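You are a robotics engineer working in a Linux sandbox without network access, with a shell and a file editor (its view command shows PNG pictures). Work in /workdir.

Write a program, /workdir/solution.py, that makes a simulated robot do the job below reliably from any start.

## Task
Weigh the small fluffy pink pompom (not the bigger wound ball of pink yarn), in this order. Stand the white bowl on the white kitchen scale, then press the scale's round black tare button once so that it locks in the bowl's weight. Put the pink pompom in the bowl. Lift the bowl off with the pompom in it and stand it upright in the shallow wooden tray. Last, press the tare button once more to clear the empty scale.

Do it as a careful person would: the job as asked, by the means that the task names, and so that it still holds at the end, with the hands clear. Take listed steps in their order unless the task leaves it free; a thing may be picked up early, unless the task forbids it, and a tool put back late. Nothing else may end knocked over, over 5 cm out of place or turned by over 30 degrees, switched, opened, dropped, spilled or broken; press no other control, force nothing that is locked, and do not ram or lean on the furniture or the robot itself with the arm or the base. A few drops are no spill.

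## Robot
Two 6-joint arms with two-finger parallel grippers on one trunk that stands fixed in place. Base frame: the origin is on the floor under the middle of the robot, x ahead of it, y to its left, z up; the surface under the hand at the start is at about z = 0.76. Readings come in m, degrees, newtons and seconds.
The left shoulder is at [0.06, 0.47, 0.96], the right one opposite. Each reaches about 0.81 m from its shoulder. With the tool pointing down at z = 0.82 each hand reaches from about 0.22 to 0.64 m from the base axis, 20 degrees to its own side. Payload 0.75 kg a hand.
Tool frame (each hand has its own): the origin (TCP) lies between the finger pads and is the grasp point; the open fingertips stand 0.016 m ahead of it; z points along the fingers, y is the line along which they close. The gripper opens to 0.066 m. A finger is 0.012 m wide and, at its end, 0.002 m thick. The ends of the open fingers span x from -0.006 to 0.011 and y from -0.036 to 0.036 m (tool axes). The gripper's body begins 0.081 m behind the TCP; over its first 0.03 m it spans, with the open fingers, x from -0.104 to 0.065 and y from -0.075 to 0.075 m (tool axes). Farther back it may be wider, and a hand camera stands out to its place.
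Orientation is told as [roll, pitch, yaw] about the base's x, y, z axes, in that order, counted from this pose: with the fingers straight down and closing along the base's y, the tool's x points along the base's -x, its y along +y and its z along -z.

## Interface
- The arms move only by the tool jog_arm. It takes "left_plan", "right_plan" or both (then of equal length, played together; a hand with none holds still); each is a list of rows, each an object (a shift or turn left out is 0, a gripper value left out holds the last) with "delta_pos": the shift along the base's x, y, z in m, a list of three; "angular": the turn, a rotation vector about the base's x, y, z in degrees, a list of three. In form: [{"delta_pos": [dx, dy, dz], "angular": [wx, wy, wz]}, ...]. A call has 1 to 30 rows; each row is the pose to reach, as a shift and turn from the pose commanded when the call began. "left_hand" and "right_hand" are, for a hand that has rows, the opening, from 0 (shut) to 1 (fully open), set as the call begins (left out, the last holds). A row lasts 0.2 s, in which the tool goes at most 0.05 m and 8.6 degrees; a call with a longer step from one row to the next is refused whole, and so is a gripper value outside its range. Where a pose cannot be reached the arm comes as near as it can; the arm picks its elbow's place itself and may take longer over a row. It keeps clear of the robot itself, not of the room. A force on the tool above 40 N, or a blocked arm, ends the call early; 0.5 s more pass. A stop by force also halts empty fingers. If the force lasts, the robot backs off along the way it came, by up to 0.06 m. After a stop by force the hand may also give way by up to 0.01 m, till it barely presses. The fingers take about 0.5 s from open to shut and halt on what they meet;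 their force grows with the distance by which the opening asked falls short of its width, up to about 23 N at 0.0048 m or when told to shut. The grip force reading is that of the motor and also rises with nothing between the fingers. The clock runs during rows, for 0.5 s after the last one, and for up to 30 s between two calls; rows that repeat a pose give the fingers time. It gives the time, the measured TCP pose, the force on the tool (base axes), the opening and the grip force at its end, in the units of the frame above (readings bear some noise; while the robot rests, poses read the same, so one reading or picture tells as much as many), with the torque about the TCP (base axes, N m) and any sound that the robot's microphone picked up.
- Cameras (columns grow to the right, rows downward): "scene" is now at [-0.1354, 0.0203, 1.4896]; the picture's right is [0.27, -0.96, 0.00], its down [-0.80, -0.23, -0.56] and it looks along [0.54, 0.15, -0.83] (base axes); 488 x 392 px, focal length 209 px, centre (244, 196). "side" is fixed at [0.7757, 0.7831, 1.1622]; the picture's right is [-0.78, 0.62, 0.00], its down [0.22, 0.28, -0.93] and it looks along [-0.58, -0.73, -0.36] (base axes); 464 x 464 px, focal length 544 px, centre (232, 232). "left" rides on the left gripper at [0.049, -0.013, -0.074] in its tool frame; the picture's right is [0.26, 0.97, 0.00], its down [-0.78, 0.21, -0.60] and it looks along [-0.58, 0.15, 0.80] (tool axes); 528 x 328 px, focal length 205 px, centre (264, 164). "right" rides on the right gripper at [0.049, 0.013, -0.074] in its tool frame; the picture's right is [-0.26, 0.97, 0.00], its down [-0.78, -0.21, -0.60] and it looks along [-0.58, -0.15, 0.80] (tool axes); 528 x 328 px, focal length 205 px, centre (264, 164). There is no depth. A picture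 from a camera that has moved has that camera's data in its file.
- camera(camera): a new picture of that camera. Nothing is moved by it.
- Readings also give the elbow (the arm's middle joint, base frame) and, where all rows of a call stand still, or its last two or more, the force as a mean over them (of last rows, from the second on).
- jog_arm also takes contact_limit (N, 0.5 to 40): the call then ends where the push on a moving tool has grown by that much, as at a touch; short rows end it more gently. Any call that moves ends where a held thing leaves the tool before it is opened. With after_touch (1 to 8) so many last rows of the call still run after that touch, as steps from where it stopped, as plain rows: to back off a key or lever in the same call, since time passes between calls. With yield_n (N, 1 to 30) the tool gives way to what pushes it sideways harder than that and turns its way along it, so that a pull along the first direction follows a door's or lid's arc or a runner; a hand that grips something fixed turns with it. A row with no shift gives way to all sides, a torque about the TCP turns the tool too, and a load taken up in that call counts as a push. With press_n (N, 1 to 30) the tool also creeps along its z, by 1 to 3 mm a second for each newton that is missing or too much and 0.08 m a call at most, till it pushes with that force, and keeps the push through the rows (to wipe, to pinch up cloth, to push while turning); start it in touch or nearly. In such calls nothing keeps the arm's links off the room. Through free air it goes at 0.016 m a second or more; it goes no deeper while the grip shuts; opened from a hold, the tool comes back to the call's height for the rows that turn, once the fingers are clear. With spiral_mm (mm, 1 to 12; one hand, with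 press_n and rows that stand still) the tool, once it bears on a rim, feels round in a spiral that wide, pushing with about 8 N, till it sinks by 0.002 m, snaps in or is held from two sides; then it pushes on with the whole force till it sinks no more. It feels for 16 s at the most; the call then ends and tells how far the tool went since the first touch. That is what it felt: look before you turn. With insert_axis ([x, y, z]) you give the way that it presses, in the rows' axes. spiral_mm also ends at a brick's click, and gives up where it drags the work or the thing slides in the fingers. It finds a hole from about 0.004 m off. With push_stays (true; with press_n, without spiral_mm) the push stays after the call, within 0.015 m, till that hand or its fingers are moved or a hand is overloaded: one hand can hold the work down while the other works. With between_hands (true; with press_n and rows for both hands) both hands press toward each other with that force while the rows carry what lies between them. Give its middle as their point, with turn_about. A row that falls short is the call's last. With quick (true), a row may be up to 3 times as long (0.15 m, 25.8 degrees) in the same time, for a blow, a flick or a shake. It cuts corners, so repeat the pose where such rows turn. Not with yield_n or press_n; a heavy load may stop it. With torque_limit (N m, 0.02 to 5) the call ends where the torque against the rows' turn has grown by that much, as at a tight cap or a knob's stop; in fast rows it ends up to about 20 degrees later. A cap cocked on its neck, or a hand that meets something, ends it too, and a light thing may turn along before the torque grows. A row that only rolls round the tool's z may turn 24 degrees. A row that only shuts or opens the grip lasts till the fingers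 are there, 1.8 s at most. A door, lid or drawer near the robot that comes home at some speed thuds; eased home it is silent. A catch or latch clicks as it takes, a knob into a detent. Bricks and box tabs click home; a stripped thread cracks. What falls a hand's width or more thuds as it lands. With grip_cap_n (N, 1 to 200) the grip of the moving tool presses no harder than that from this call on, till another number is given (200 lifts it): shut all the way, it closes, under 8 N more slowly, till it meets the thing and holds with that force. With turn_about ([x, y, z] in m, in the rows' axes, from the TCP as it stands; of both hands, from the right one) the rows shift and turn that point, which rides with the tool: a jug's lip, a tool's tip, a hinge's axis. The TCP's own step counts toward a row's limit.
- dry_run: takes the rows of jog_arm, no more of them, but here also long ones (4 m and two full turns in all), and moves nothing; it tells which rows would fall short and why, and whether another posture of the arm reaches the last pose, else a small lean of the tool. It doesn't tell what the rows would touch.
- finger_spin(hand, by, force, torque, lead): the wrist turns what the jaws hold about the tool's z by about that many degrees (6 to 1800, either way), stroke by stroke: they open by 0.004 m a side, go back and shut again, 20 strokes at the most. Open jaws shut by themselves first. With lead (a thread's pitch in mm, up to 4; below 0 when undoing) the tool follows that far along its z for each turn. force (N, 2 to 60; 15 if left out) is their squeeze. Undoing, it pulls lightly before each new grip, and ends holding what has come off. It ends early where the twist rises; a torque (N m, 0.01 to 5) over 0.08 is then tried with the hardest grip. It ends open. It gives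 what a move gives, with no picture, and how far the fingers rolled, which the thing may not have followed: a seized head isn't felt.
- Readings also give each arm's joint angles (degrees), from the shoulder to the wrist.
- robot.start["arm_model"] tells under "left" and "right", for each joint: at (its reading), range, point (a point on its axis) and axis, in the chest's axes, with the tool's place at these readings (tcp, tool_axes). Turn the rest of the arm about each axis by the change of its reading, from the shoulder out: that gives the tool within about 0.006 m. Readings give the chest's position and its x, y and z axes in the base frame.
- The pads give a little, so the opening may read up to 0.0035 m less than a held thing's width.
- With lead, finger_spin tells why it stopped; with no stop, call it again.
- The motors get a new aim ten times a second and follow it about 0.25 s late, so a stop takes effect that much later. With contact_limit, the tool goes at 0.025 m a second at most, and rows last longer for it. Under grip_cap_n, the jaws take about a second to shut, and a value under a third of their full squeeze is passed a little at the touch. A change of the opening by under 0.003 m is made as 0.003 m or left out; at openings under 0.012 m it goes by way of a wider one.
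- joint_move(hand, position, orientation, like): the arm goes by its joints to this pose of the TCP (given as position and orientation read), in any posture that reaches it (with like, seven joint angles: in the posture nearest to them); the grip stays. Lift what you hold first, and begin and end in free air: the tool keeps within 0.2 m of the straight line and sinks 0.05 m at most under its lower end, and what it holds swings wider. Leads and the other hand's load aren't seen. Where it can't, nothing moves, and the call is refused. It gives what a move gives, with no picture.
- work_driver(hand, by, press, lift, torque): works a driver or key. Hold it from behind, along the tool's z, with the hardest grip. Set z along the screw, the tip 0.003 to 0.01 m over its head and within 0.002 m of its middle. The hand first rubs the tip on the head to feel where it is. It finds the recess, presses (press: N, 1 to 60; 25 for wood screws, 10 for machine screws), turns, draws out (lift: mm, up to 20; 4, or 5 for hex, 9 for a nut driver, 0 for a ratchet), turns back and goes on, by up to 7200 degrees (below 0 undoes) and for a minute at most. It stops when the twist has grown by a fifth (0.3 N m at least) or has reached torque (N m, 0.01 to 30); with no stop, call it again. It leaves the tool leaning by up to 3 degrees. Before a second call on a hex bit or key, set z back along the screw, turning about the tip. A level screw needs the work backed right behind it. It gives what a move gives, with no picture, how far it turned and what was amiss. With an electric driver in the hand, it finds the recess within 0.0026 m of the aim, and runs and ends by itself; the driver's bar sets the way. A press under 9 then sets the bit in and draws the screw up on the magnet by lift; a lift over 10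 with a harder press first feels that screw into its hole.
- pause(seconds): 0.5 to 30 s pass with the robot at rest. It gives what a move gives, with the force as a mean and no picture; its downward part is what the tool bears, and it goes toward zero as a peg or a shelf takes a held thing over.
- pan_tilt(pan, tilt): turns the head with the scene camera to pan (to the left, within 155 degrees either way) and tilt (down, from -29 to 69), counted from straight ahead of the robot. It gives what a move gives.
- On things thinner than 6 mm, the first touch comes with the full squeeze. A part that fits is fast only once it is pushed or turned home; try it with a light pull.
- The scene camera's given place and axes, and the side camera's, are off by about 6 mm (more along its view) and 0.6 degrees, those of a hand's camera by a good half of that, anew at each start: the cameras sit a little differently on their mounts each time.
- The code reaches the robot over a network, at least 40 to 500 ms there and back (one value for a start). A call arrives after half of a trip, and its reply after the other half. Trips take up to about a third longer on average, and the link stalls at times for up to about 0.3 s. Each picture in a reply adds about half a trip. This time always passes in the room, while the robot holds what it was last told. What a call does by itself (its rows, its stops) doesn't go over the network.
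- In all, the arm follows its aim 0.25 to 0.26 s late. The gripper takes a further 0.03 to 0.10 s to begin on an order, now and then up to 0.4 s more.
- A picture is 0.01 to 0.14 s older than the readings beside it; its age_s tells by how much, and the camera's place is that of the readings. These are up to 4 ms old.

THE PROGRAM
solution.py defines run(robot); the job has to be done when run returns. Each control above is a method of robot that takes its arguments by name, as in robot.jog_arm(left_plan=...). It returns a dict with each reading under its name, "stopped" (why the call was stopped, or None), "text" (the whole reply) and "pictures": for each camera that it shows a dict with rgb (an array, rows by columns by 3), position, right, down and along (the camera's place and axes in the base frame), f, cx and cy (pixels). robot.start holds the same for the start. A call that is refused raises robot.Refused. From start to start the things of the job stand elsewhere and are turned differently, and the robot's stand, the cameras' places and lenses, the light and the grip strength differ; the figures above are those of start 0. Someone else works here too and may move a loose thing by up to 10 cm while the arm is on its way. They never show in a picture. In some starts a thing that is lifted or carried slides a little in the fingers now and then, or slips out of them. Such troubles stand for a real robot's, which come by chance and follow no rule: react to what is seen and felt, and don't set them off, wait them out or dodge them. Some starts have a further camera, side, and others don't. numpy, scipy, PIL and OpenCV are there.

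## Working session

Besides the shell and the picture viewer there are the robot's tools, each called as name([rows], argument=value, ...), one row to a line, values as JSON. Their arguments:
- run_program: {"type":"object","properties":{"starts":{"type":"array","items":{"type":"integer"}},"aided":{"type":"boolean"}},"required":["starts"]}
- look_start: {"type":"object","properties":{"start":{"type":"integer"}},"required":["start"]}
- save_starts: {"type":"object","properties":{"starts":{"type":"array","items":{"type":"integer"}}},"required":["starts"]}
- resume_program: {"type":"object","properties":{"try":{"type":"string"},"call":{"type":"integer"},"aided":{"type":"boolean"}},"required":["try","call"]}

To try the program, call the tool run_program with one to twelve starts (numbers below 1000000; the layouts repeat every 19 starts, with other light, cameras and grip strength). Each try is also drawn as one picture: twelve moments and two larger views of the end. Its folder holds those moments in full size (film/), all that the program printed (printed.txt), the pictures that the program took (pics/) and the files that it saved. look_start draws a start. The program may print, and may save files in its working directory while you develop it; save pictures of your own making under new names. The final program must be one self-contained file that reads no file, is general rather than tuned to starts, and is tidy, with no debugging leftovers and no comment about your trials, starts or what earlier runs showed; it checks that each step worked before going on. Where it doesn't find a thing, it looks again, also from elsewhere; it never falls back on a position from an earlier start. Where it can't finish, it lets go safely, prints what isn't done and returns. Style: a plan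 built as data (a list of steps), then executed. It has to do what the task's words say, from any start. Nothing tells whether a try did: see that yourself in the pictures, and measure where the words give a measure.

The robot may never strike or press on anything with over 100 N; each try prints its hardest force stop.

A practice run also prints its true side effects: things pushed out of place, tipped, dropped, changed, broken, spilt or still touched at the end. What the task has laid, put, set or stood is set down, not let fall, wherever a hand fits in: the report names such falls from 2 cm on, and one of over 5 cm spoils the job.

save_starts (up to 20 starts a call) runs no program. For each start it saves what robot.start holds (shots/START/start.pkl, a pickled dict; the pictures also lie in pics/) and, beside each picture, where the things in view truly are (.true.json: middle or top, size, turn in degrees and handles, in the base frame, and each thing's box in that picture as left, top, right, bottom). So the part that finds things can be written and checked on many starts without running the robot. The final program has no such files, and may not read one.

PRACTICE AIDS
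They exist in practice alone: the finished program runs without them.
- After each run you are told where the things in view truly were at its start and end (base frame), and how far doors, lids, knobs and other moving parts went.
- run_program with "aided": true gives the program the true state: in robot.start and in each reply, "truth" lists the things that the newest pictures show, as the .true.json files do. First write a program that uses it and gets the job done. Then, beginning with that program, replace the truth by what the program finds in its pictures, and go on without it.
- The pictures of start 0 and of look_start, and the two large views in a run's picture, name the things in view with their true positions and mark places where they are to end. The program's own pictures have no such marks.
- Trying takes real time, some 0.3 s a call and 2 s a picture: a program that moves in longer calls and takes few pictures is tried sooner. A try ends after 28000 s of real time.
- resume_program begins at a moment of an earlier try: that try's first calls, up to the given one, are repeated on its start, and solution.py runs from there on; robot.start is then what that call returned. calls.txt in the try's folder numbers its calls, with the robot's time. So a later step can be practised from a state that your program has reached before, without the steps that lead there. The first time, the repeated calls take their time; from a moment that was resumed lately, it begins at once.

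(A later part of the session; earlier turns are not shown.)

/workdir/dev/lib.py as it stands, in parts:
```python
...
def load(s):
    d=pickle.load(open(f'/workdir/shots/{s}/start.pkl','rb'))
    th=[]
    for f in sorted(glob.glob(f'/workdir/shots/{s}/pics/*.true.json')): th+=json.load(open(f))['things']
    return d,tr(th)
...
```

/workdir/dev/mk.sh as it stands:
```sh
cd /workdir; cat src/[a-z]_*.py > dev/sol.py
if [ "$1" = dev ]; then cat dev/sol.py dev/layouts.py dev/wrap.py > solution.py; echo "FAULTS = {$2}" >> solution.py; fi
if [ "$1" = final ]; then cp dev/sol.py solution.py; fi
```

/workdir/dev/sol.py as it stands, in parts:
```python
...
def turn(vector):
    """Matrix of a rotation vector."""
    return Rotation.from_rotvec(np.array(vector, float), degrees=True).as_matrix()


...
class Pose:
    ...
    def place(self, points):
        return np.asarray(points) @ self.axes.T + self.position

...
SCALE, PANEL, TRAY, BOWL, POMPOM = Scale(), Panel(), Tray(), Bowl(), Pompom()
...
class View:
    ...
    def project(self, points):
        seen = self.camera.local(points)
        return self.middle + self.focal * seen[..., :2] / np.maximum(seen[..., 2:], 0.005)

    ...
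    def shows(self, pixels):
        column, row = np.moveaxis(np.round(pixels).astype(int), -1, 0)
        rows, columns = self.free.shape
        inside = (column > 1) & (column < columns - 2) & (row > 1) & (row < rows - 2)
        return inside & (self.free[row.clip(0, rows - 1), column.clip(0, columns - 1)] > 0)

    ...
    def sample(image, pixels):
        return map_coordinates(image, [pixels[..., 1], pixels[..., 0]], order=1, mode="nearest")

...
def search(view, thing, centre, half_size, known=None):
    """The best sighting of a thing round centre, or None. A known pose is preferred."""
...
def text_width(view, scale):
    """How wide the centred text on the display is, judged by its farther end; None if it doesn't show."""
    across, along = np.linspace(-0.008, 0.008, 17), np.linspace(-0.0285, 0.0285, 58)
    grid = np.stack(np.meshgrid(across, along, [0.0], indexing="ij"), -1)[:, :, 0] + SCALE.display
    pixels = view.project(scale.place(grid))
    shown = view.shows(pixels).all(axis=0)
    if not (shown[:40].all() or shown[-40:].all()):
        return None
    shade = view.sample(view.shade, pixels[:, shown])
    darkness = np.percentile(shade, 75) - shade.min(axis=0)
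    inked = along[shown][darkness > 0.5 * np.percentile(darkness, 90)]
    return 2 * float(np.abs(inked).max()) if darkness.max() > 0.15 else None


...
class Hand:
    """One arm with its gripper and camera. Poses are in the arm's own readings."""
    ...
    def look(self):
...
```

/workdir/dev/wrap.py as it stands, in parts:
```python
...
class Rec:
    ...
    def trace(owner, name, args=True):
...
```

View /workdir/dev/m1.png

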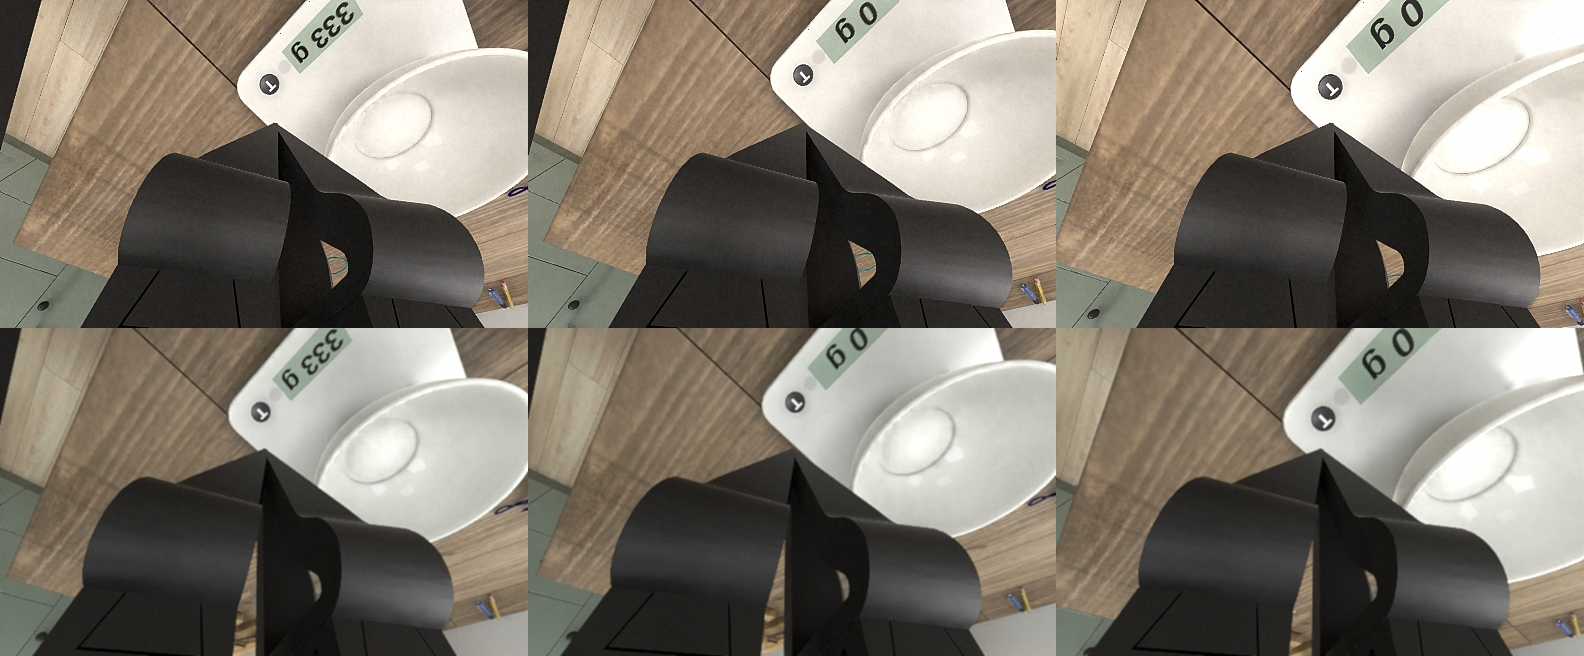

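```bash
cd /workdir && cp src_bak_018/g_steps.py src/g_steps.py && bash dev/mk.sh && sed -n 1,40p dev/ov2.py && cat > dev/e_text2.py <<'EOF'
import sys,glob,pickle,re,numpy as np,cv2; sys.path.insert(0,'/workdir/dev'); import sol as S
from multiprocessing import Pool
cv2.setNumThreads(1)
class Fake:
    def __init__(s,start): s.start=start
    def camera(s,camera): return s.reply
def one(d):
    st,log=pickle.load(open(d+'/rec.pkl','rb')); t=open(d+'/trace.txt').read().split('\n'); out=[]
    R=Fake(st); hands={}
    for i,l in enumerate(t):
        if 'text_width' not in l: continue
        j=max(k for k in range(i) if 'PIC' in t[k]); n=int(t[j].split()[0]); h=t[j].split()[2]
        m=re.search(r"S\(\[(.*?)\] yaw(\S+)",t[j+1]); pos=np.array(m.group(1).split(),float)
        clicks=sum('heard: click' in x for x in t[:i])
        last=[x for x in t[:i] if 'heard: click' in x or 'attempt' in x]
        zero=bool(last) and 'click' in last[-1]
        hand=hands.setdefault(h,None) or S.Hand(R,h); hands[h]=hand
        hand.width=0.0; R.reply=log[n-1][2]; v=hand.look()
        g=S.Pose(pos,S.turn(float(m.group(2))*S.UP))
        s=S.search(v,S.PANEL,pos,(0.03,0.03),g)
        across, along = np.linspace(-0.008, 0.008, 17), np.linspace(-0.0285, 0.0285, 58)
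        grid = np.stack(np.meshgrid(across, along, [0.0], indexing="ij"), -1)[:, :, 0] + S.SCALE.display
        px=v.project(s.apparent.place(grid))
        out.append((d,n,zero,v.shows(px).all(axis=0),v.sample(v.shade,px)))
    return out
if __name__=='__main__':
    ds=sorted(sum((glob.glob('/workdir/runs/%s*'%a) for a in ('015','016','017','018','019')),[]))
    with Pool(2) as p: res=sum(p.map(one,ds),[])
    pickle.dump(res,open('/workdir/dev/text2.pkl','wb')); print(len(res))
EOF
python dev/e_text2.py && python - <<'EOF'
import pickle,numpy as np
res=pickle.load(open('/workdir/dev/text2.pkl','rb')); along=np.linspace(-0.0285,0.0285,58)
print('shown counts <58:',[(r[0][-10:],int(r[3].sum())) for r in res if r[3].sum()<58])
def tw(sh,shown):
    sh=sh[:,shown]; dk=np.percentile(sh,75)-sh.min(0); ink=along[shown][dk>0.5*np.percentile(dk,90)]
    return 2*np.abs(ink).max() if dk.max()>0.15 else np.nan
for k in (58,40,34,29,25):
  for end in (0,1):
    m=np.zeros(58,bool); m[slice(0,k) if end==0 else slice(58-k,58)]=True
    w={z:[tw(r[4],m&r[3]) for r in res if r[2]==z and (k==58 or (r[3]|~m).all())] for z in (True,False)}
    print(k,end,{z:(len(v),np.round(np.nanmin(v),3),np.round(np.nanmax(v),3),int(np.isnan(v).sum())) for z,v in w.items()})
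EOF
```

```text
import sys,pickle,re,numpy as np,cv2
sys.path.insert(0,'/workdir/dev'); import sol as S
class R: pass
def view_of(run,n):
    s,log=pickle.load(open('/workdir/runs/%s/rec.pkl'%run,'rb')); cam=log[n-1][1]['camera']
    if cam=='scene': return S.View(log[n-1][2]['pictures']['scene']),None
    rob=R(); rob.start=s; hand=S.Hand(rob,cam)
    hand.note(next(l[2] for l in log[:n][::-1] if l[0]=='jog_arm')); rob.camera=lambda camera: log[n-1][2]
    return hand.look(),hand
def draw(v,edges,pose,k=2):
    im=v.rgb.copy(); im[v.free==0]*=np.float32([1,1,2]); im=cv2.resize(im.clip(0,255).astype(np.uint8),None,fx=k,fy=k,interpolation=cv2.INTER_CUBIC)
    if pose is not None:
        p,t=pose.place(edges[0]),edges[1]@pose.axes.T; w=v.edges_near(p,t,1.3)[2]; px=v.project(p)
        for q,x,sh in zip(px,w,v.shows(px)):
            if sh: cv2.circle(im,tuple(np.round((q+.5)*k-.5).astype(int)),2,(int(255*(1-x)),int(255*x),0),-1)
    return im
186
shown counts <58: [('_start1201', 51), ('_start1201', 36), ('tart442319', 49), ('tart442319', 34), ('_start1201', 49), ('_start1201', 38), ('_start1201', 35), ('tart442319', 47), ('tart442319', 36), ('tart442319', 36)]
58 0 {True: (94, np.float64(0.027), np.float64(0.029), 0), False: (92, np.float64(0.047), np.float64(0.049), 0)}
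58 1 {True: (94, np.float64(0.027), np.float64(0.029), 0), False: (92, np.float64(0.047), np.float64(0.049), 0)}
40 0 {True: (88, np.float64(0.027), np.float64(0.027), 0), False: (92, np.float64(0.047), np.float64(0.049), 0)}
40 1 {True: (88, np.float64(0.027), np.float64(0.029), 0), False: (88, np.float64(0.045), np.float64(0.049), 0)}
34 0 {True: (94, np.float64(0.027), np.float64(0.027), 0), False: (92, np.float64(0.047), np.float64(0.049), 0)}
34 1 {True: (88, np.float64(0.029), np.float64(0.029), 0), False: (88, np.float64(0.045), np.float64(0.049), 0)}
29 0 {True: (94, np.float64(0.027), np.float64(0.027), 0), False: (92, np.float64(0.047), np.float64(0.049), 0)}
29 1 {True: (88, np.float64(0.029), np.float64(0.029), 0), False: (88, np.float64(0.045), np.float64(0.049), 0)}
25 0 {True: (94, np.float64(0.027), np.float64(0.027), 0), False: (92, np.float64(0.047), np.float64(0.049), 0)}
25 1 {True: (88, np.float64(0.029), np.float64(0.029), 0), False: (88, np.float64(0.045), np.float64(0.049), 0)}
```

```bash
cd /workdir && python - <<'EOF'
p='src/c_view.py'
s=open(p).read()
old='''    if not (shown[:40].all() or shown[-40:].all()):
'''
new='''    if not any(half.all() for half in np.split(shown, 2)):
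'''
assert old in s
open(p,'w').write(s.replace(old,new))
EOF
bash dev/mk.sh final && cmp solution.py dev/sol.py && wc -l solution.py && awk 'length>110' solution.py; python -m pyflakes solution.py 2>&1 | head; grep -n "open(\|pickle\|truth\|import" solution.py; md5sum solution.py
```

```text
1034 solution.py
python3.13: No module named pyflakes
8:from copy import copy
9:from dataclasses import dataclass, field, replace
10:from itertools import pairwise, product
12:import cv2
13:import numpy as np
14:from scipy.ndimage import map_coordinates
15:from scipy.spatial.transform import Rotation
f35b8d1e6e09fa8f14e12ee9902f63dc  solution.pyTraceback (most recent call last):
  File "<stdin>", line 7, in <module>
AssertionError
```

run_program(starts=[600001,611402,622803,634204,645605,657006,668407,679808,691209,702610,714011,725412])

```text
start 600001: the program ran to its end; ended at 193 s after 148 calls; force stops 0; side effects: none; picture: runs/020_start600001/film.png
truly, at the start (base frame, m): cereal bowl middle [0.302, -0.178, 0.794], turned -94.0 degrees; kitchen scale pan top [0.448, 0.05, 0.778], turned -90.0 degrees; kitchen scale tare button middle [0.344, -0.005, 0.779], slid to -0.0 (shut 0.0, open 0.002); pompom middle [0.424, 0.197, 0.78]; bowl top [0.302, -0.178, 0.768], turned -94.0 degrees; wooden tray top [0.369, 0.368, 0.763], turned 101.0 degrees; kitchen scale middle [0.43, 0.05, 0.769], turned -90.0 degrees; pompom tie middle [0.479, 0.197, 0.764]; wooden tray middle [0.369, 0.368, 0.775], turned 101.0 degrees; index card middle [0.525, -0.355, 0.761], turned -87.0 degrees; cream second upper arch middle [0.589, 0.26, 0.781], turned to 168.0 degrees (shut 0.0, open 180.0); loose yarn middle [0.657, -0.221, 0.773]; cream second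 lower arch middle [0.589, 0.26, 0.772], turned to 168.0 degrees (shut 0.0, open 180.0)
truly, at the end (base frame, m): cereal bowl middle [0.369, 0.375, 0.798], turned -119.0 degrees; kitchen scale pan top [0.448, 0.05, 0.778], turned -90.0 degrees; kitchen scale tare button middle [0.344, -0.005, 0.779], slid to -0.0 (shut 0.0, open 0.002); pompom middle [0.375, 0.373, 0.791]; bowl top [0.369, 0.375, 0.772], turned -119.0 degrees; wooden tray top [0.369, 0.368, 0.763], turned 101.0 degrees; pompom tie middle [0.39, 0.35, 0.783]; wooden tray middle [0.369, 0.368, 0.775], turned 101.0 degrees; index card middle [0.525, -0.355, 0.761], turned -87.0 degrees; pompom maker half middle [0.55, 0.56, 0.785], turned -78.0 degrees; red first upper arch middle [0.544, 0.555, 0.782], turned to 0.0 degrees (shut 0.0, open 180.0); red first lower arch middle [0.544, 0.555, 0.771], turned to 0.0 degrees (shut 0.0, open 180.0); red second upper arch middle [0.556, 0.565, 0.782], turned to -0.0 degrees (shut 0.0, open 180.0); ink pad middle [0.565, -0.5, 0.768], turned -90.0 degrees; red second lower arch middle [0.556, 0.565, 0.771], turned to -0.0 degrees (shut 0.0, open 180.0); pompom maker middle [0.55, 0.56, 0.768], turned -78.0 degrees
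truly, parts that move: kitchen scale tare button slides from 0 (shut) to 2 (open) mm: -0 at the start, -0 to 2 on the way, -0 at the end; cream second upper arch turns from 0 (shut) to 180 (open) degrees: 168 at the start, 168 to 168 on the way, 168 at the end; cream second lower arch turns from 0 (shut) to 180 (open) degrees: 168 at the start, 168 to 168 on the way, 168 at the end; red first upper arch turns from 0 (shut) to 180 (open) degrees: 0 at the start, 0 to 0 on the way, 0 at the end; red first lower arch turns from 0 (shut) to 180 (open) degrees: 0 at the start, 0 to 0 on the way, 0 at the end; cream first upper arch turns from 0 (shut) to 180 (open) degrees: 172 at the start, 172 to 172 on the way, 172 at the end; orange first upper arch turns from 0 (shut) to 180 (open) degrees: 0 at the start, 0 to 0 on the way, 0 at the end; orange first lower arch turns from 0 (shut) to 180 (open) degrees: 0 at the start, 0 to 0 on the way, 0 at the end
Done: stand the bowl on the scale.
Done: tare the scale with the bowl on it.
Done: put the pompom in the bowl.
Done: stand the bowl in the tray.
Done: clear the empty scale.

start 611402: the program ran to its end; ended at 208 s after 174 calls; force stops 0; side effects: none; picture: runs/020_start611402/film.png
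truly, at the start (base frame, m): cereal bowl middle [0.477, -0.179, 0.794], turned -10.0 degrees; kitchen scale pan top [0.448, 0.05, 0.778], turned -90.0 degrees; kitchen scale tare button middle [0.344, -0.005, 0.779], slid to -0.0 (shut 0.0, open 0.002); pompom middle [0.424, 0.197, 0.78]; bowl top [0.477, -0.179, 0.768], turned -10.0 degrees; wooden tray top [0.363, 0.422, 0.763], turned 172.0 degrees; kitchen scale middle [0.43, 0.05, 0.769], turned -90.0 degrees; pompom tie middle [0.479, 0.197, 0.764]; wooden tray middle [0.363, 0.422, 0.775], turned 172.0 degrees; cream second upper arch middle [0.589, 0.26, 0.781], turned to 168.0 degrees (shut 0.0, open 180.0); cream second lower arch middle [0.589, 0.26, 0.772], turned to 168.0 degrees (shut 0.0, open 180.0); index card middle [0.525, -0.355, 0.761], turned -87.0 degrees; pompom middle [0.659, 0.198, 0.786]; loose yarn middle [0.657, -0.221, 0.773]; pompom maker half middle [0.672, 0.264, 0.785], turned 1.0 degrees; pompom maker middle [0.672, 0.264, 0.768], turned 1.0 degrees
truly, at the end (base frame, m): cereal bowl middle [0.367, 0.425, 0.798], turned 16.0 degrees; kitchen scale pan top [0.448, 0.05, 0.778], turned -90.0 degrees; kitchen scale tare button middle [0.344, -0.005, 0.779], slid to -0.0 (shut 0.0, open 0.002); pompom middle [0.371, 0.426, 0.792]; bowl top [0.367, 0.425, 0.772], turned 16.0 degrees; wooden tray top [0.363, 0.422, 0.763], turned 172.0 degrees; pompom tie middle [0.377, 0.458, 0.787]; wooden tray middle [0.363, 0.422, 0.775], turned 172.0 degrees; index card middle [0.525, -0.355, 0.761], turned -87.0 degrees; pompom maker half middle [0.55, 0.56, 0.785], turned -78.0 degrees; red first upper arch middle [0.544, 0.555, 0.782], turned to 0.0 degrees (shut 0.0, open 180.0);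 red first lower arch middle [0.544, 0.555, 0.771], turned to 0.0 degrees (shut 0.0, open 180.0); ink pad middle [0.565, -0.5, 0.768], turned -90.0 degrees; cream second upper arch middle [0.589, 0.26, 0.781], turned to 168.0 degrees (shut 0.0, open 180.0); rubber stamp middle [0.63, -0.395, 0.798], turned -84.0 degrees; cream second lower arch middle [0.589, 0.26, 0.772], turned to 168.0 degrees (shut 0.0, open 180.0)
truly, parts that move: kitchen scale tare button slides from 0 (shut) to 2 (open) mm: -0 at the start, -0 to 2 on the way, -0 at the end; cream second upper arch turns from 0 (shut) to 180 (open) degrees: 168 at the start, 168 to 168 on the way, 168 at the end; cream second lower arch turns from 0 (shut) to 180 (open) degrees: 168 at the start, 168 to 168 on the way, 168 at the end; red first upper arch turns from 0 (shut) to 180 (open) degrees: 0 at the start, 0 to 0 on the way, 0 at the end; red first lower arch turns from 0 (shut) to 180 (open) degrees: 0 at the start, 0 to 0 on the way, 0 at the end; yarn winder spindle turns from 0 (shut) to 360 (open) degrees: 0 at the start, 0 to 0 on the way, 0 at the end; yarn winder crank turns from 0 (shut) to 360 (open) degrees: 0 at the start, 0 to 0 on the way, 0 at the end; red second upper arch turns from 0 (shut) to 180 (open) degrees: -0 at the start, -0 to -0 on the way, -0 at the end
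Done: stand the bowl on the scale.
Done: tare the scale with the bowl on it.
Done: put the pompom in the bowl.
Trying to stand the bowl in the tray: the bowl isn't in its place.
Done: stand the bowl in the tray.
Done: clear the empty scale.

start 622803: the program ran to its end; ended at 189 s after 141 calls; force stops 0; side effects: none; picture: runs/020_start622803/film.png
truly, at the start (base frame, m): cereal bowl middle [0.385, -0.282, 0.794], turned 103.0 degrees; kitchen scale pan top [0.448, 0.0, 0.778], turned -90.0 degrees; kitchen scale tare button middle [0.344, -0.055, 0.779], slid to -0.0 (shut 0.0, open 0.002); pompom middle [0.424, 0.147, 0.78]; bowl top [0.385, -0.282, 0.768], turned 103.0 degrees; wooden tray top [0.343, 0.344, 0.763], turned -84.0 degrees; kitchen scale middle [0.43, 0.0, 0.769], turned -90.0 degrees; pompom tie middle [0.479, 0.147, 0.764]; wooden tray middle [0.343, 0.344, 0.775], turned -84.0 degrees; index card middle [0.525, -0.405, 0.761], turned -87.0 degrees
truly, at the end (base frame, m): cereal bowl middle [0.346, 0.347, 0.798], turned 93.0 degrees; kitchen scale pan top [0.448, 0.0, 0.778], turned -90.0 degrees; kitchen scale tare button middle [0.344, -0.055, 0.779], slid to -0.0 (shut 0.0, open 0.002); pompom middle [0.353, 0.342, 0.792]; bowl top [0.346, 0.347, 0.772], turned 93.0 degrees; wooden tray top [0.343, 0.344, 0.763], turned -84.0 degrees; pompom tie middle [0.353, 0.366, 0.778]; wooden tray middle [0.343, 0.344, 0.775], turned -84.0 degrees; pompom maker half middle [0.55, 0.51, 0.785], turned -78.0 degrees; red first upper arch middle [0.544, 0.505, 0.782], turned to 0.0 degrees (shut 0.0, open 180.0); index card middle [0.525, -0.405, 0.761], turned -87.0 degrees; red first lower arch middle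 [0.544, 0.505, 0.771], turned to 0.0 degrees (shut 0.0, open 180.0); red second upper arch middle [0.556, 0.515, 0.782], turned to -0.0 degrees (shut 0.0, open 180.0); red second lower arch middle [0.556, 0.515, 0.771], turned to -0.0 degrees (shut 0.0, open 180.0); pompom maker middle [0.55, 0.51, 0.768], turned -78.0 degrees; ink pad middle [0.565, -0.55, 0.768], turned -90.0 degrees
truly, parts that move: kitchen scale tare button slides from 0 (shut) to 2 (open) mm: -0 at the start, -0 to 2 on the way, -0 at the end; red first upper arch turns from 0 (shut) to 180 (open) degrees: 0 at the start, 0 to 0 on the way, 0 at the end; red first lower arch turns from 0 (shut) to 180 (open) degrees: 0 at the start, 0 to 0 on the way, 0 at the end; orange first upper arch turns from 0 (shut) to 180 (open) degrees: 0 at the start, 0 to 0 on the way, 0 at the end; yarn winder spindle turns from 0 (shut) to 360 (open) degrees: 0 at the start, 0 to 0 on the way, 0 at the end; yarn winder crank turns from 0 (shut) to 360 (open) degrees: 0 at the start, 0 to 0 on the way, 0 at the end; cream second upper arch turns from 0 (shut) to 180 (open) degrees: 168 at the start, 168 to 168 on the way, 168 at the end; cream second lower arch turns from 0 (shut) to 180 (open) degrees: 168 at the start, 168 to 168 on the way, 168 at the end
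Done: stand the bowl on the scale.
Done: tare the scale with the bowl on it.
Done: put the pompom in the bowl.
Done: stand the bowl in the tray.
Done: clear the empty scale.

start 634204: the program ran to its end; ended at 207 s after 146 calls; force stops 0; side effects: none; picture: runs/020_start634204/film.png
truly, at the start (base frame, m): cereal bowl middle [0.45, -0.245, 0.794], turned 177.0 degrees; kitchen scale pan top [0.448, 0.0, 0.778], turned -90.0 degrees; kitchen scale tare button middle [0.344, -0.055, 0.779], slid to -0.0 (shut 0.0, open 0.002); pompom middle [0.424, 0.147, 0.78]; bowl top [0.45, -0.245, 0.768], turned 177.0 degrees; wooden tray top [0.434, 0.323, 0.763], turned 155.0 degrees; pompom tie middle [0.479, 0.147, 0.764]; kitchen scale middle [0.43, 0.0, 0.769], turned -90.0 degrees; wooden tray middle [0.434, 0.323, 0.775], turned 155.0 degrees; index card middle [0.525, -0.405, 0.761], turned -87.0 degrees; cream second upper arch middle [0.589, 0.21, 0.781], turned to 168.0 degrees (shut 0.0, open 180.0); loose yarn middle [0.657, -0.271, 0.773]; cream second lower arch middle [0.589, 0.21, 0.772], turned to 168.0 degrees (shut 0.0, open 180.0); pompom middle [0.659, 0.148, 0.786]; rubber stamp middle [0.63, -0.445, 0.798], turned -84.0 degrees; pompom maker half middle [0.672, 0.214, 0.785], turned 1.0 degrees
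truly, at the end (base frame, m): cereal bowl middle [0.435, 0.326, 0.798], turned -162.0 degrees; kitchen scale pan top [0.448, 0.0, 0.778], turned -90.0 degrees; kitchen scale tare button middle [0.344, -0.055, 0.779], slid to -0.0 (shut 0.0, open 0.002); pompom middle [0.448, 0.32, 0.792]; bowl top [0.435, 0.326, 0.772], turned -162.0 degrees; wooden tray top [0.434, 0.323, 0.763], turned 155.0 degrees; pompom tie middle [0.438, 0.341, 0.777]; wooden tray middle [0.434, 0.323, 0.775], turned 155.0 degrees; pompom maker half middle [0.55, 0.51, 0.785], turned -78.0 degrees; red first upper arch middle [0.544, 0.505, 0.782], turned to 0.0 degrees (shut 0.0, open 180.0); index card middle [0.525, -0.405, 0.761], turned -87.0 degrees; red first lower arch middle [0.544, 0.505, 0.771], turned to 0.0 degrees (shut 0.0, open 180.0); red second upper arch middle [0.556, 0.515, 0.782], turned to -0.0 degrees (shut 0.0, open 180.0); red second lower arch middle [0.556, 0.515, 0.771], turned to -0.0 degrees (shut 0.0, open 180.0); pompom maker middle [0.55, 0.51, 0.768], turned -78.0 degrees; ink pad middle [0.565, -0.55, 0.768], turned -90.0 degrees
truly, parts that move: kitchen scale tare button slides from 0 (shut) to 2 (open) mm: -0 at the start, -0 to 2 on the way, -0 at the end; cream second upper arch turns from 0 (shut) to 180 (open) degrees: 168 at the start, 168 to 168 on the way, 168 at the end; cream second lower arch turns from 0 (shut) to 180 (open) degrees: 168 at the start, 168 to 168 on the way, 168 at the end; red first upper arch turns from 0 (shut) to 180 (open) degrees: 0 at the start, 0 to 0 on the way, 0 at the end; red first lower arch turns from 0 (shut) to 180 (open) degrees: 0 at the start, 0 to 0 on the way, 0 at the end; red second upper arch turns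 from 0 (shut) to 180 (open) degrees: -0 at the start, -0 to -0 on the way, -0 at the end; red second lower arch turns from 0 (shut) to 180 (open) degrees: -0 at the start, -0 to -0 on the way, -0 at the end; yarn winder spindle turns from 0 (shut) to 360 (open) degrees: 0 at the start, 0 to 0 on the way, 0 at the end
Done: stand the bowl on the scale.
Done: tare the scale with the bowl on it.
Done: put the pompom in the bowl.
Done: stand the bowl in the tray.
Done: clear the empty scale.

start 645605: the program ran to its end; ended at 201 s after 151 calls; force stops 0; side effects: none; picture: runs/020_start645605/film.png
truly, at the start (base frame, m): cereal bowl middle [0.389, -0.167, 0.794], turned 104.0 degrees; kitchen scale pan top [0.448, 0.05, 0.778], turned -90.0 degrees; kitchen scale tare button middle [0.344, -0.005, 0.779], slid to -0.0 (shut 0.0, open 0.002); pompom middle [0.424, 0.197, 0.78]; bowl top [0.389, -0.167, 0.768], turned 104.0 degrees; wooden tray top [0.39, 0.425, 0.763], turned 75.0 degrees; kitchen scale middle [0.43, 0.05, 0.769], turned -90.0 degrees; pompom tie middle [0.479, 0.197, 0.764]; wooden tray middle [0.39, 0.425, 0.775], turned 75.0 degrees; cream second upper arch middle [0.589, 0.26, 0.781], turned to 168.0 degrees (shut 0.0, open 180.0); cream second lower arch middle [0.589, 0.26, 0.772], turned to 168.0 degrees (shut 0.0, open 180.0); index card middle [0.525, -0.355, 0.761], turned -87.0 degrees; loose yarn middle [0.657, -0.221, 0.773]; pompom middle [0.659, 0.198, 0.786]
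truly, at the end (base frame, m): cereal bowl middle [0.4, 0.435, 0.798], turned 73.0 degrees; kitchen scale pan top [0.448, 0.05, 0.778], turned -90.0 degrees; kitchen scale tare button middle [0.344, -0.005, 0.779], slid to -0.0 (shut 0.0, open 0.002); pompom middle [0.406, 0.425, 0.792]; bowl top [0.4, 0.435, 0.772], turned 73.0 degrees; wooden tray top [0.39, 0.425, 0.763], turned 75.0 degrees; wooden tray middle [0.39, 0.425, 0.775], turned 75.0 degrees; pompom tie middle [0.42, 0.446, 0.778]; index card middle [0.525, -0.355, 0.761], turned -87.0 degrees; pompom maker half middle [0.55, 0.56, 0.785], turned -78.0 degrees; red first upper arch middle [0.544, 0.555, 0.782], turned to 0.0 degrees (shut 0.0, open 180.0); red first lower arch middle [0.544, 0.555, 0.771], turned to 0.0 degrees (shut 0.0, open 180.0); red second upper arch middle [0.556, 0.565, 0.782], turned to -0.0 degrees (shut 0.0, open 180.0); ink pad middle [0.565, -0.5, 0.768], turned -90.0 degrees; red second lower arch middle [0.556, 0.565, 0.771], turned to -0.0 degrees (shut 0.0, open 180.0); pompom maker middle [0.55, 0.56, 0.768], turned -78.0 degrees
truly, parts that move: kitchen scale tare button slides from 0 (shut) to 2 (open) mm: -0 at the start, -0 to 2 on the way, -0 at the end; cream second upper arch turns from 0 (shut) to 180 (open) degrees: 168 at the start, 168 to 168 on the way, 168 at the end; cream second lower arch turns from 0 (shut) to 180 (open) degrees: 168 at the start, 168 to 168 on the way, 168 at the end; red first upper arch turns from 0 (shut) to 180 (open) degrees: 0 at the start, 0 to 0 on the way, 0 at the end; red first lower arch turns from 0 (shut) to 180 (open) degrees: 0 at the start, 0 to 0 on the way, 0 at the end; red second upper arch turns from 0 (shut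) to 180 (open) degrees: -0 at the start, -0 to -0 on the way, -0 at the end; red second lower arch turns from 0 (shut) to 180 (open) degrees: -0 at the start, -0 to -0 on the way, -0 at the end; yarn winder spindle turns from 0 (shut) to 360 (open) degrees: 0 at the start, 0 to 0 on the way, 0 at the end
Done: stand the bowl on the scale.
Done: tare the scale with the bowl on it.
Done: put the pompom in the bowl.
Done: stand the bowl in the tray.
Done: clear the empty scale.

start 657006: the program ran to its end; ended at 173 s after 141 calls; force stops 0; side effects: none; picture: runs/020_start657006/film.png
truly, at the start (base frame, m): cereal bowl middle [0.311, -0.22, 0.794], turned 98.0 degrees; kitchen scale pan top [0.448, 0.0, 0.778], turned -90.0 degrees; kitchen scale tare button middle [0.344, -0.055, 0.779], slid to -0.0 (shut 0.0, open 0.002); pompom middle [0.424, 0.147, 0.78]; bowl top [0.311, -0.22, 0.768], turned 98.0 degrees; wooden tray top [0.343, 0.36, 0.763], turned 162.0 degrees; kitchen scale middle [0.43, 0.0, 0.769], turned -90.0 degrees; pompom tie middle [0.479, 0.147, 0.764]; wooden tray middle [0.343, 0.36, 0.775], turned 162.0 degrees; cream second upper arch middle [0.589, 0.21, 0.781], turned to 168.0 degrees (shut 0.0, open 180.0); cream second lower arch middle [0.589, 0.21, 0.772], turned to 168.0 degrees (shut 0.0, open 180.0)
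truly, at the end (base frame, m): cereal bowl middle [0.338, 0.365, 0.798], turned 100.0 degrees; kitchen scale pan top [0.448, 0.0, 0.778], turned -90.0 degrees; kitchen scale tare button middle [0.344, -0.055, 0.779], slid to -0.0 (shut 0.0, open 0.002); pompom middle [0.354, 0.363, 0.792]; bowl top [0.338, 0.365, 0.772], turned 100.0 degrees; wooden tray top [0.343, 0.36, 0.763], turned 162.0 degrees; pompom tie middle [0.359, 0.379, 0.778]; wooden tray middle [0.343, 0.36, 0.775], turned 162.0 degrees; pompom maker half middle [0.55, 0.51, 0.785], turned -78.0 degrees; red first upper arch middle [0.544, 0.505, 0.782], turned to 0.0 degrees (shut 0.0, open 180.0); index card middle [0.525, -0.405, 0.761], turned -87.0 degrees; red first lower arch middle [0.544, 0.505, 0.771], turned to 0.0 degrees (shut 0.0, open 180.0); ink pad middle [0.565, -0.55, 0.768], turned -90.0 degrees; rubber stamp middle [0.63, -0.445, 0.798], turned -84.0 degrees; orange first upper arch middle [0.549, 0.654, 0.781], turned to 0.0 degrees (shut 0.0, open 180.0); pompom maker half middle [0.565, 0.655, 0.785], turned -98.0 degrees
truly, parts that move: kitchen scale tare button slides from 0 (shut) to 2 (open) mm: -0 at the start, -0 to 2 on the way, -0 at the end; cream second upper arch turns from 0 (shut) to 180 (open) degrees: 168 at the start, 168 to 168 on the way, 168 at the end; cream second lower arch turns from 0 (shut) to 180 (open) degrees: 168 at the start, 168 to 168 on the way, 168 at the end; red first upper arch turns from 0 (shut) to 180 (open) degrees: 0 at the start, 0 to 0 on the way, 0 at the end; red first lower arch turns from 0 (shut) to 180 (open) degrees: 0 at the start, 0 to 0 on the way, 0 at the end; orange first upper arch turns from 0 (shut) to 180 (open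) degrees: 0 at the start, 0 to 0 on the way, 0 at the end; yarn winder spindle turns from 0 (shut) to 360 (open) degrees: 0 at the start, 0 to 0 on the way, 0 at the end; cream first upper arch turns from 0 (shut) to 180 (open) degrees: 172 at the start, 172 to 172 on the way, 172 at the end
Done: stand the bowl on the scale.
Done: tare the scale with the bowl on it.
Done: put the pompom in the bowl.
Done: stand the bowl in the tray.
Done: clear the empty scale.

start 668407: the program ran to its end; ended at 218 s after 181 calls; force stops 0; side effects: none; picture: runs/020_start668407/film.png
truly, at the start (base frame, m): cereal bowl middle [0.448, -0.243, 0.794], turned 16.0 degrees; kitchen scale pan top [0.448, 0.0, 0.778], turned -90.0 degrees; kitchen scale tare button middle [0.344, -0.055, 0.779], slid to -0.0 (shut 0.0, open 0.002); pompom middle [0.424, 0.147, 0.78]; bowl top [0.448, -0.243, 0.768], turned 16.0 degrees; wooden tray top [0.37, 0.325, 0.763], turned 160.0 degrees; pompom tie middle [0.479, 0.147, 0.764]; wooden tray middle [0.37, 0.325, 0.775], turned 160.0 degrees; kitchen scale middle [0.43, 0.0, 0.769], turned -90.0 degrees; cream second upper arch middle [0.589, 0.21, 0.781], turned to 168.0 degrees (shut 0.0, open 180.0); cream second lower arch middle [0.589, 0.21, 0.772], turned to 168.0 degrees (shut 0.0, open 180.0); pompom middle [0.659, 0.148, 0.786]; pompom maker half middle [0.672, 0.214, 0.785], turned 1.0 degrees; pompom maker middle [0.672, 0.214, 0.768], turned 1.0 degrees; pompom hanging loop middle [0.675, 0.099, 0.765]; red first upper arch middle [0.544, 0.505, 0.782], turned to 0.0 degrees (shut 0.0, open 180.0)
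truly, at the end (base frame, m): cereal bowl middle [0.375, 0.336, 0.798], turned 32.0 degrees; kitchen scale pan top [0.448, 0.0, 0.778], turned -90.0 degrees; kitchen scale tare button middle [0.344, -0.055, 0.779], slid to -0.0 (shut 0.0, open 0.002); pompom middle [0.39, 0.331, 0.792]; bowl top [0.375, 0.336, 0.772], turned 32.0 degrees; wooden tray top [0.37, 0.325, 0.763], turned 160.0 degrees; pompom tie middle [0.372, 0.362, 0.782]; wooden tray middle [0.37, 0.325, 0.775], turned 160.0 degrees; index card middle [0.525, -0.405, 0.761], turned -87.0 degrees; pompom maker half middle [0.55, 0.51, 0.785], turned -78.0 degrees; red first upper arch middle [0.544, 0.505, 0.782], turned to 0.0 degrees (shut 0.0, open 180.0); red first lower arch middle [0.544, 0.505, 0.771], turned to 0.0 degrees (shut 0.0, open 180.0); ink pad middle [0.565, -0.55, 0.768], turned -90.0 degrees; rubber stamp middle [0.63, -0.445, 0.798], turned -84.0 degrees; orange first upper arch middle [0.549, 0.654, 0.781], turned to 0.0 degrees (shut 0.0, open 180.0); pompom maker half middle [0.565, 0.655, 0.785], turned -98.0 degrees
truly, parts that move: kitchen scale tare button slides from 0 (shut) to 2 (open) mm: -0 at the start, -0 to 2 on the way, -0 at the end; cream second upper arch turns from 0 (shut) to 180 (open) degrees: 168 at the start, 168 to 168 on the way, 168 at the end; cream second lower arch turns from 0 (shut) to 180 (open) degrees: 168 at the start, 168 to 168 on the way, 168 at the end; red first upper arch turns from 0 (shut) to 180 (open) degrees: 0 at the start, 0 to 0 on the way, 0 at the end; red first lower arch turns from 0 (shut) to 180 (open) degrees: 0 at the start, 0 to 0 on the way, 0 at the end; orange first upper arch turns from 0 (shut) to 180 (open)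 degrees: 0 at the start, 0 to 0 on the way, 0 at the end; yarn winder spindle turns from 0 (shut) to 360 (open) degrees: 0 at the start, 0 to 0 on the way, 0 at the end; yarn winder crank turns from 0 (shut) to 360 (open) degrees: 0 at the start, 0 to 0 on the way, 0 at the end
Trying to stand the bowl on the scale: the bowl isn't where it was.
Done: stand the bowl on the scale.
Done: tare the scale with the bowl on it.
Done: put the pompom in the bowl.
Done: stand the bowl in the tray.
Done: clear the empty scale.

start 679808: the program ran to its end; ended at 185 s after 164 calls; force stops 0; side effects: none; picture: runs/020_start679808/film.png
truly, at the start (base frame, m): cereal bowl middle [0.361, -0.224, 0.794], turned 12.0 degrees; kitchen scale pan top [0.448, 0.0, 0.778], turned -90.0 degrees; kitchen scale tare button middle [0.344, -0.055, 0.779], slid to -0.0 (shut 0.0, open 0.002); pompom middle [0.424, 0.147, 0.78]; bowl top [0.361, -0.224, 0.768], turned 12.0 degrees; wooden tray top [0.358, 0.328, 0.763], turned -162.0 degrees; kitchen scale middle [0.43, 0.0, 0.769], turned -90.0 degrees; index card middle [0.525, -0.405, 0.761], turned -87.0 degrees; pompom tie middle [0.479, 0.147, 0.764]; wooden tray middle [0.358, 0.328, 0.775], turned -162.0 degrees; loose yarn middle [0.657, -0.271, 0.773]; rubber stamp middle [0.63, -0.445, 0.798], turned -84.0 degrees; cream second upper arch middle [0.589, 0.21, 0.781], turned to 168.0 degrees (shut 0.0, open 180.0); cream second lower arch middle [0.589, 0.21, 0.772], turned to 168.0 degrees (shut 0.0, open 180.0)
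truly, at the end (base frame, m): cereal bowl middle [0.365, 0.329, 0.798], turned -83.0 degrees; kitchen scale pan top [0.448, 0.0, 0.778], turned -90.0 degrees; kitchen scale tare button middle [0.344, -0.055, 0.779], slid to -0.0 (shut 0.0, open 0.002); pompom middle [0.357, 0.325, 0.792]; bowl top [0.365, 0.329, 0.772], turned -83.0 degrees; wooden tray top [0.358, 0.328, 0.763], turned -162.0 degrees; pompom tie middle [0.381, 0.327, 0.778]; wooden tray middle [0.358, 0.328, 0.775], turned -162.0 degrees; pompom maker half middle [0.55, 0.51, 0.785], turned -78.0 degrees; red first upper arch middle [0.544, 0.505, 0.782], turned to 0.0 degrees (shut 0.0, open 180.0); index card middle [0.525, -0.405, 0.761], turned -87.0 degrees; red first lower arch middle [0.544, 0.505, 0.771], turned to 0.0 degrees (shut 0.0, open 180.0); red second upper arch middle [0.556, 0.515, 0.782], turned to -0.0 degrees (shut 0.0, open 180.0); red second lower arch middle [0.556, 0.515, 0.771], turned to -0.0 degrees (shut 0.0, open 180.0); pompom maker middle [0.55, 0.51, 0.768], turned -78.0 degrees; ink pad middle [0.565, -0.55, 0.768], turned -90.0 degrees
truly, parts that move: kitchen scale tare button slides from 0 (shut) to 2 (open) mm: -0 at the start, -0 to 2 on the way, -0 at the end; cream second upper arch turns from 0 (shut) to 180 (open) degrees: 168 at the start, 168 to 168 on the way, 168 at the end; cream second lower arch turns from 0 (shut) to 180 (open) degrees: 168 at the start, 168 to 168 on the way, 168 at the end; red first upper arch turns from 0 (shut) to 180 (open) degrees: 0 at the start, 0 to 0 on the way, 0 at the end; red first lower arch turns from 0 (shut) to 180 (open) degrees: 0 at the start, 0 to 0 on the way, 0 at the end; red second upper arch turns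 from 0 (shut) to 180 (open) degrees: -0 at the start, -0 to -0 on the way, -0 at the end; red second lower arch turns from 0 (shut) to 180 (open) degrees: -0 at the start, -0 to -0 on the way, -0 at the end; yarn winder spindle turns from 0 (shut) to 360 (open) degrees: 0 at the start, 0 to 0 on the way, 0 at the end
Done: stand the bowl on the scale.
Done: tare the scale with the bowl on it.
Done: put the pompom in the bowl.
Done: stand the bowl in the tray.
Done: clear the empty scale.

start 691209: the program ran to its end; ended at 172 s after 154 calls; force stops 0; side effects: none; picture: runs/020_start691209/film.png
truly, at the start (base frame, m): cereal bowl middle [0.345, -0.308, 0.794], turned -34.0 degrees; kitchen scale pan top [0.448, 0.0, 0.778], turned -90.0 degrees; kitchen scale tare button middle [0.344, -0.055, 0.779], slid to -0.0 (shut 0.0, open 0.002); pompom middle [0.424, 0.147, 0.78]; bowl top [0.345, -0.308, 0.768], turned -34.0 degrees; wooden tray top [0.381, 0.36, 0.763], turned -71.0 degrees; kitchen scale middle [0.43, 0.0, 0.769], turned -90.0 degrees; pompom tie middle [0.479, 0.147, 0.764]; wooden tray middle [0.381, 0.36, 0.775], turned -71.0 degrees; cream second upper arch middle [0.589, 0.21, 0.781], turned to 168.0 degrees (shut 0.0, open 180.0); cream second lower arch middle [0.589, 0.21, 0.772], turned to 168.0 degrees (shut 0.0, open 180.0)
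truly, at the end (base frame, m): cereal bowl middle [0.379, 0.356, 0.798], turned -43.0 degrees; kitchen scale pan top [0.448, 0.0, 0.778], turned -90.0 degrees; kitchen scale tare button middle [0.344, -0.055, 0.779], slid to -0.0 (shut 0.0, open 0.002); pompom middle [0.39, 0.346, 0.791]; bowl top [0.379, 0.356, 0.772], turned -43.0 degrees; wooden tray top [0.381, 0.36, 0.763], turned -71.0 degrees; pompom tie middle [0.39, 0.374, 0.778]; wooden tray middle [0.381, 0.36, 0.775], turned -71.0 degrees; pompom maker half middle [0.55, 0.51, 0.785], turned -78.0 degrees; red first upper arch middle [0.544, 0.505, 0.782], turned to 0.0 degrees (shut 0.0, open 180.0); index card middle [0.525, -0.405, 0.761], turned -87.0 degrees; red first lower arch middle [0.544, 0.505, 0.771], turned to 0.0 degrees (shut 0.0, open 180.0); pompom maker middle [0.55, 0.51, 0.768], turned -78.0 degrees; ink pad middle [0.565, -0.55, 0.768], turned -90.0 degrees; orange first upper arch middle [0.549, 0.654, 0.781], turned to 0.0 degrees (shut 0.0, open 180.0); rubber stamp middle [0.63, -0.445, 0.798], turned -84.0 degrees
truly, parts that move: kitchen scale tare button slides from 0 (shut) to 2 (open) mm: -0 at the start, -0 to 2 on the way, -0 at the end; cream second upper arch turns from 0 (shut) to 180 (open) degrees: 168 at the start, 168 to 168 on the way, 168 at the end; cream second lower arch turns from 0 (shut) to 180 (open) degrees: 168 at the start, 168 to 168 on the way, 168 at the end; red first upper arch turns from 0 (shut) to 180 (open) degrees: 0 at the start, 0 to 0 on the way, 0 at the end; red first lower arch turns from 0 (shut) to 180 (open) degrees: 0 at the start, 0 to 0 on the way, 0 at the end; orange first upper arch turns from 0 (shut) to 180 (open) degrees: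 0 at the start, 0 to 0 on the way, 0 at the end; yarn winder spindle turns from 0 (shut) to 360 (open) degrees: 0 at the start, 0 to 0 on the way, 0 at the end; yarn winder crank turns from 0 (shut) to 360 (open) degrees: 0 at the start, 0 to 0 on the way, 0 at the end
Done: stand the bowl on the scale.
Done: tare the scale with the bowl on it.
Done: put the pompom in the bowl.
Done: stand the bowl in the tray.
Done: clear the empty scale.

start 702610: the program ran to its end; ended at 177 s after 145 calls; force stops 0; side effects: none; picture: runs/020_start702610/film.png
truly, at the start (base frame, m): cereal bowl middle [0.303, -0.265, 0.794], turned 167.0 degrees; kitchen scale pan top [0.448, 0.0, 0.778], turned -90.0 degrees; kitchen scale tare button middle [0.344, -0.055, 0.779], slid to -0.0 (shut 0.0, open 0.002); pompom middle [0.424, 0.147, 0.78]; bowl top [0.303, -0.265, 0.768], turned 167.0 degrees; wooden tray top [0.309, 0.255, 0.763], turned -92.0 degrees; kitchen scale middle [0.43, 0.0, 0.769], turned -90.0 degrees; pompom tie middle [0.479, 0.147, 0.764]; wooden tray middle [0.309, 0.255, 0.775], turned -92.0 degrees; cream second upper arch middle [0.589, 0.21, 0.781], turned to 168.0 degrees (shut 0.0, open 180.0); cream second lower arch middle [0.589, 0.21, 0.772], turned to 168.0 degrees (shut 0.0, open 180.0); index card middle [0.525, -0.405, 0.761], turned -87.0 degrees; pompom middle [0.659, 0.148, 0.786]; loose yarn middle [0.657, -0.271, 0.773]; pompom maker half middle [0.672, 0.214, 0.785], turned 1.0 degrees; pompom hanging loop middle [0.675, 0.099, 0.765]
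truly, at the end (base frame, m): cereal bowl middle [0.31, 0.257, 0.798], turned 125.0 degrees; kitchen scale pan top [0.448, 0.0, 0.778], turned -90.0 degrees; kitchen scale tare button middle [0.344, -0.055, 0.779], slid to -0.0 (shut 0.0, open 0.002); pompom middle [0.316, 0.259, 0.792]; bowl top [0.31, 0.257, 0.772], turned 125.0 degrees; wooden tray top [0.309, 0.255, 0.763], turned -92.0 degrees; pompom tie middle [0.309, 0.256, 0.776]; wooden tray middle [0.309, 0.255, 0.775], turned -92.0 degrees; pompom maker half middle [0.55, 0.51, 0.785], turned -78.0 degrees; red first upper arch middle [0.544, 0.505, 0.782], turned to 0.0 degrees (shut 0.0, open 180.0); index card middle [0.525, -0.405, 0.761], turned -87.0 degrees; red first lower arch middle [0.544, 0.505, 0.771], turned to 0.0 degrees (shut 0.0, open 180.0); ink pad middle [0.565, -0.55, 0.768], turned -90.0 degrees; rubber stamp middle [0.63, -0.445, 0.798], turned -84.0 degrees; orange first upper arch middle [0.549, 0.654, 0.781], turned to 0.0 degrees (shut 0.0, open 180.0); pompom maker half middle [0.565, 0.655, 0.785], turned -98.0 degrees
truly, parts that move: kitchen scale tare button slides from 0 (shut) to 2 (open) mm: -0 at the start, -0 to 2 on the way, -0 at the end; cream second upper arch turns from 0 (shut) to 180 (open) degrees: 168 at the start, 168 to 168 on the way, 168 at the end; cream second lower arch turns from 0 (shut) to 180 (open) degrees: 168 at the start, 168 to 168 on the way, 168 at the end; red first upper arch turns from 0 (shut) to 180 (open) degrees: 0 at the start, 0 to 0 on the way, 0 at the end; orange first upper arch turns from 0 (shut) to 180 (open) degrees: 0 at the start, 0 to 0 on the way, 0 at the end; orange first lower arch turns from 0 (shut) to 180 (open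) degrees: 0 at the start, 0 to 0 on the way, 0 at the end; red first lower arch turns from 0 (shut) to 180 (open) degrees: 0 at the start, 0 to 0 on the way, 0 at the end; yarn winder spindle turns from 0 (shut) to 360 (open) degrees: 0 at the start, 0 to 0 on the way, 0 at the end
Done: stand the bowl on the scale.
Done: tare the scale with the bowl on it.
Done: put the pompom in the bowl.
Done: stand the bowl in the tray.
Done: clear the empty scale.

start 714011: the program ran to its end; ended at 189 s after 150 calls; force stops 0; side effects: none; picture: runs/020_start714011/film.png
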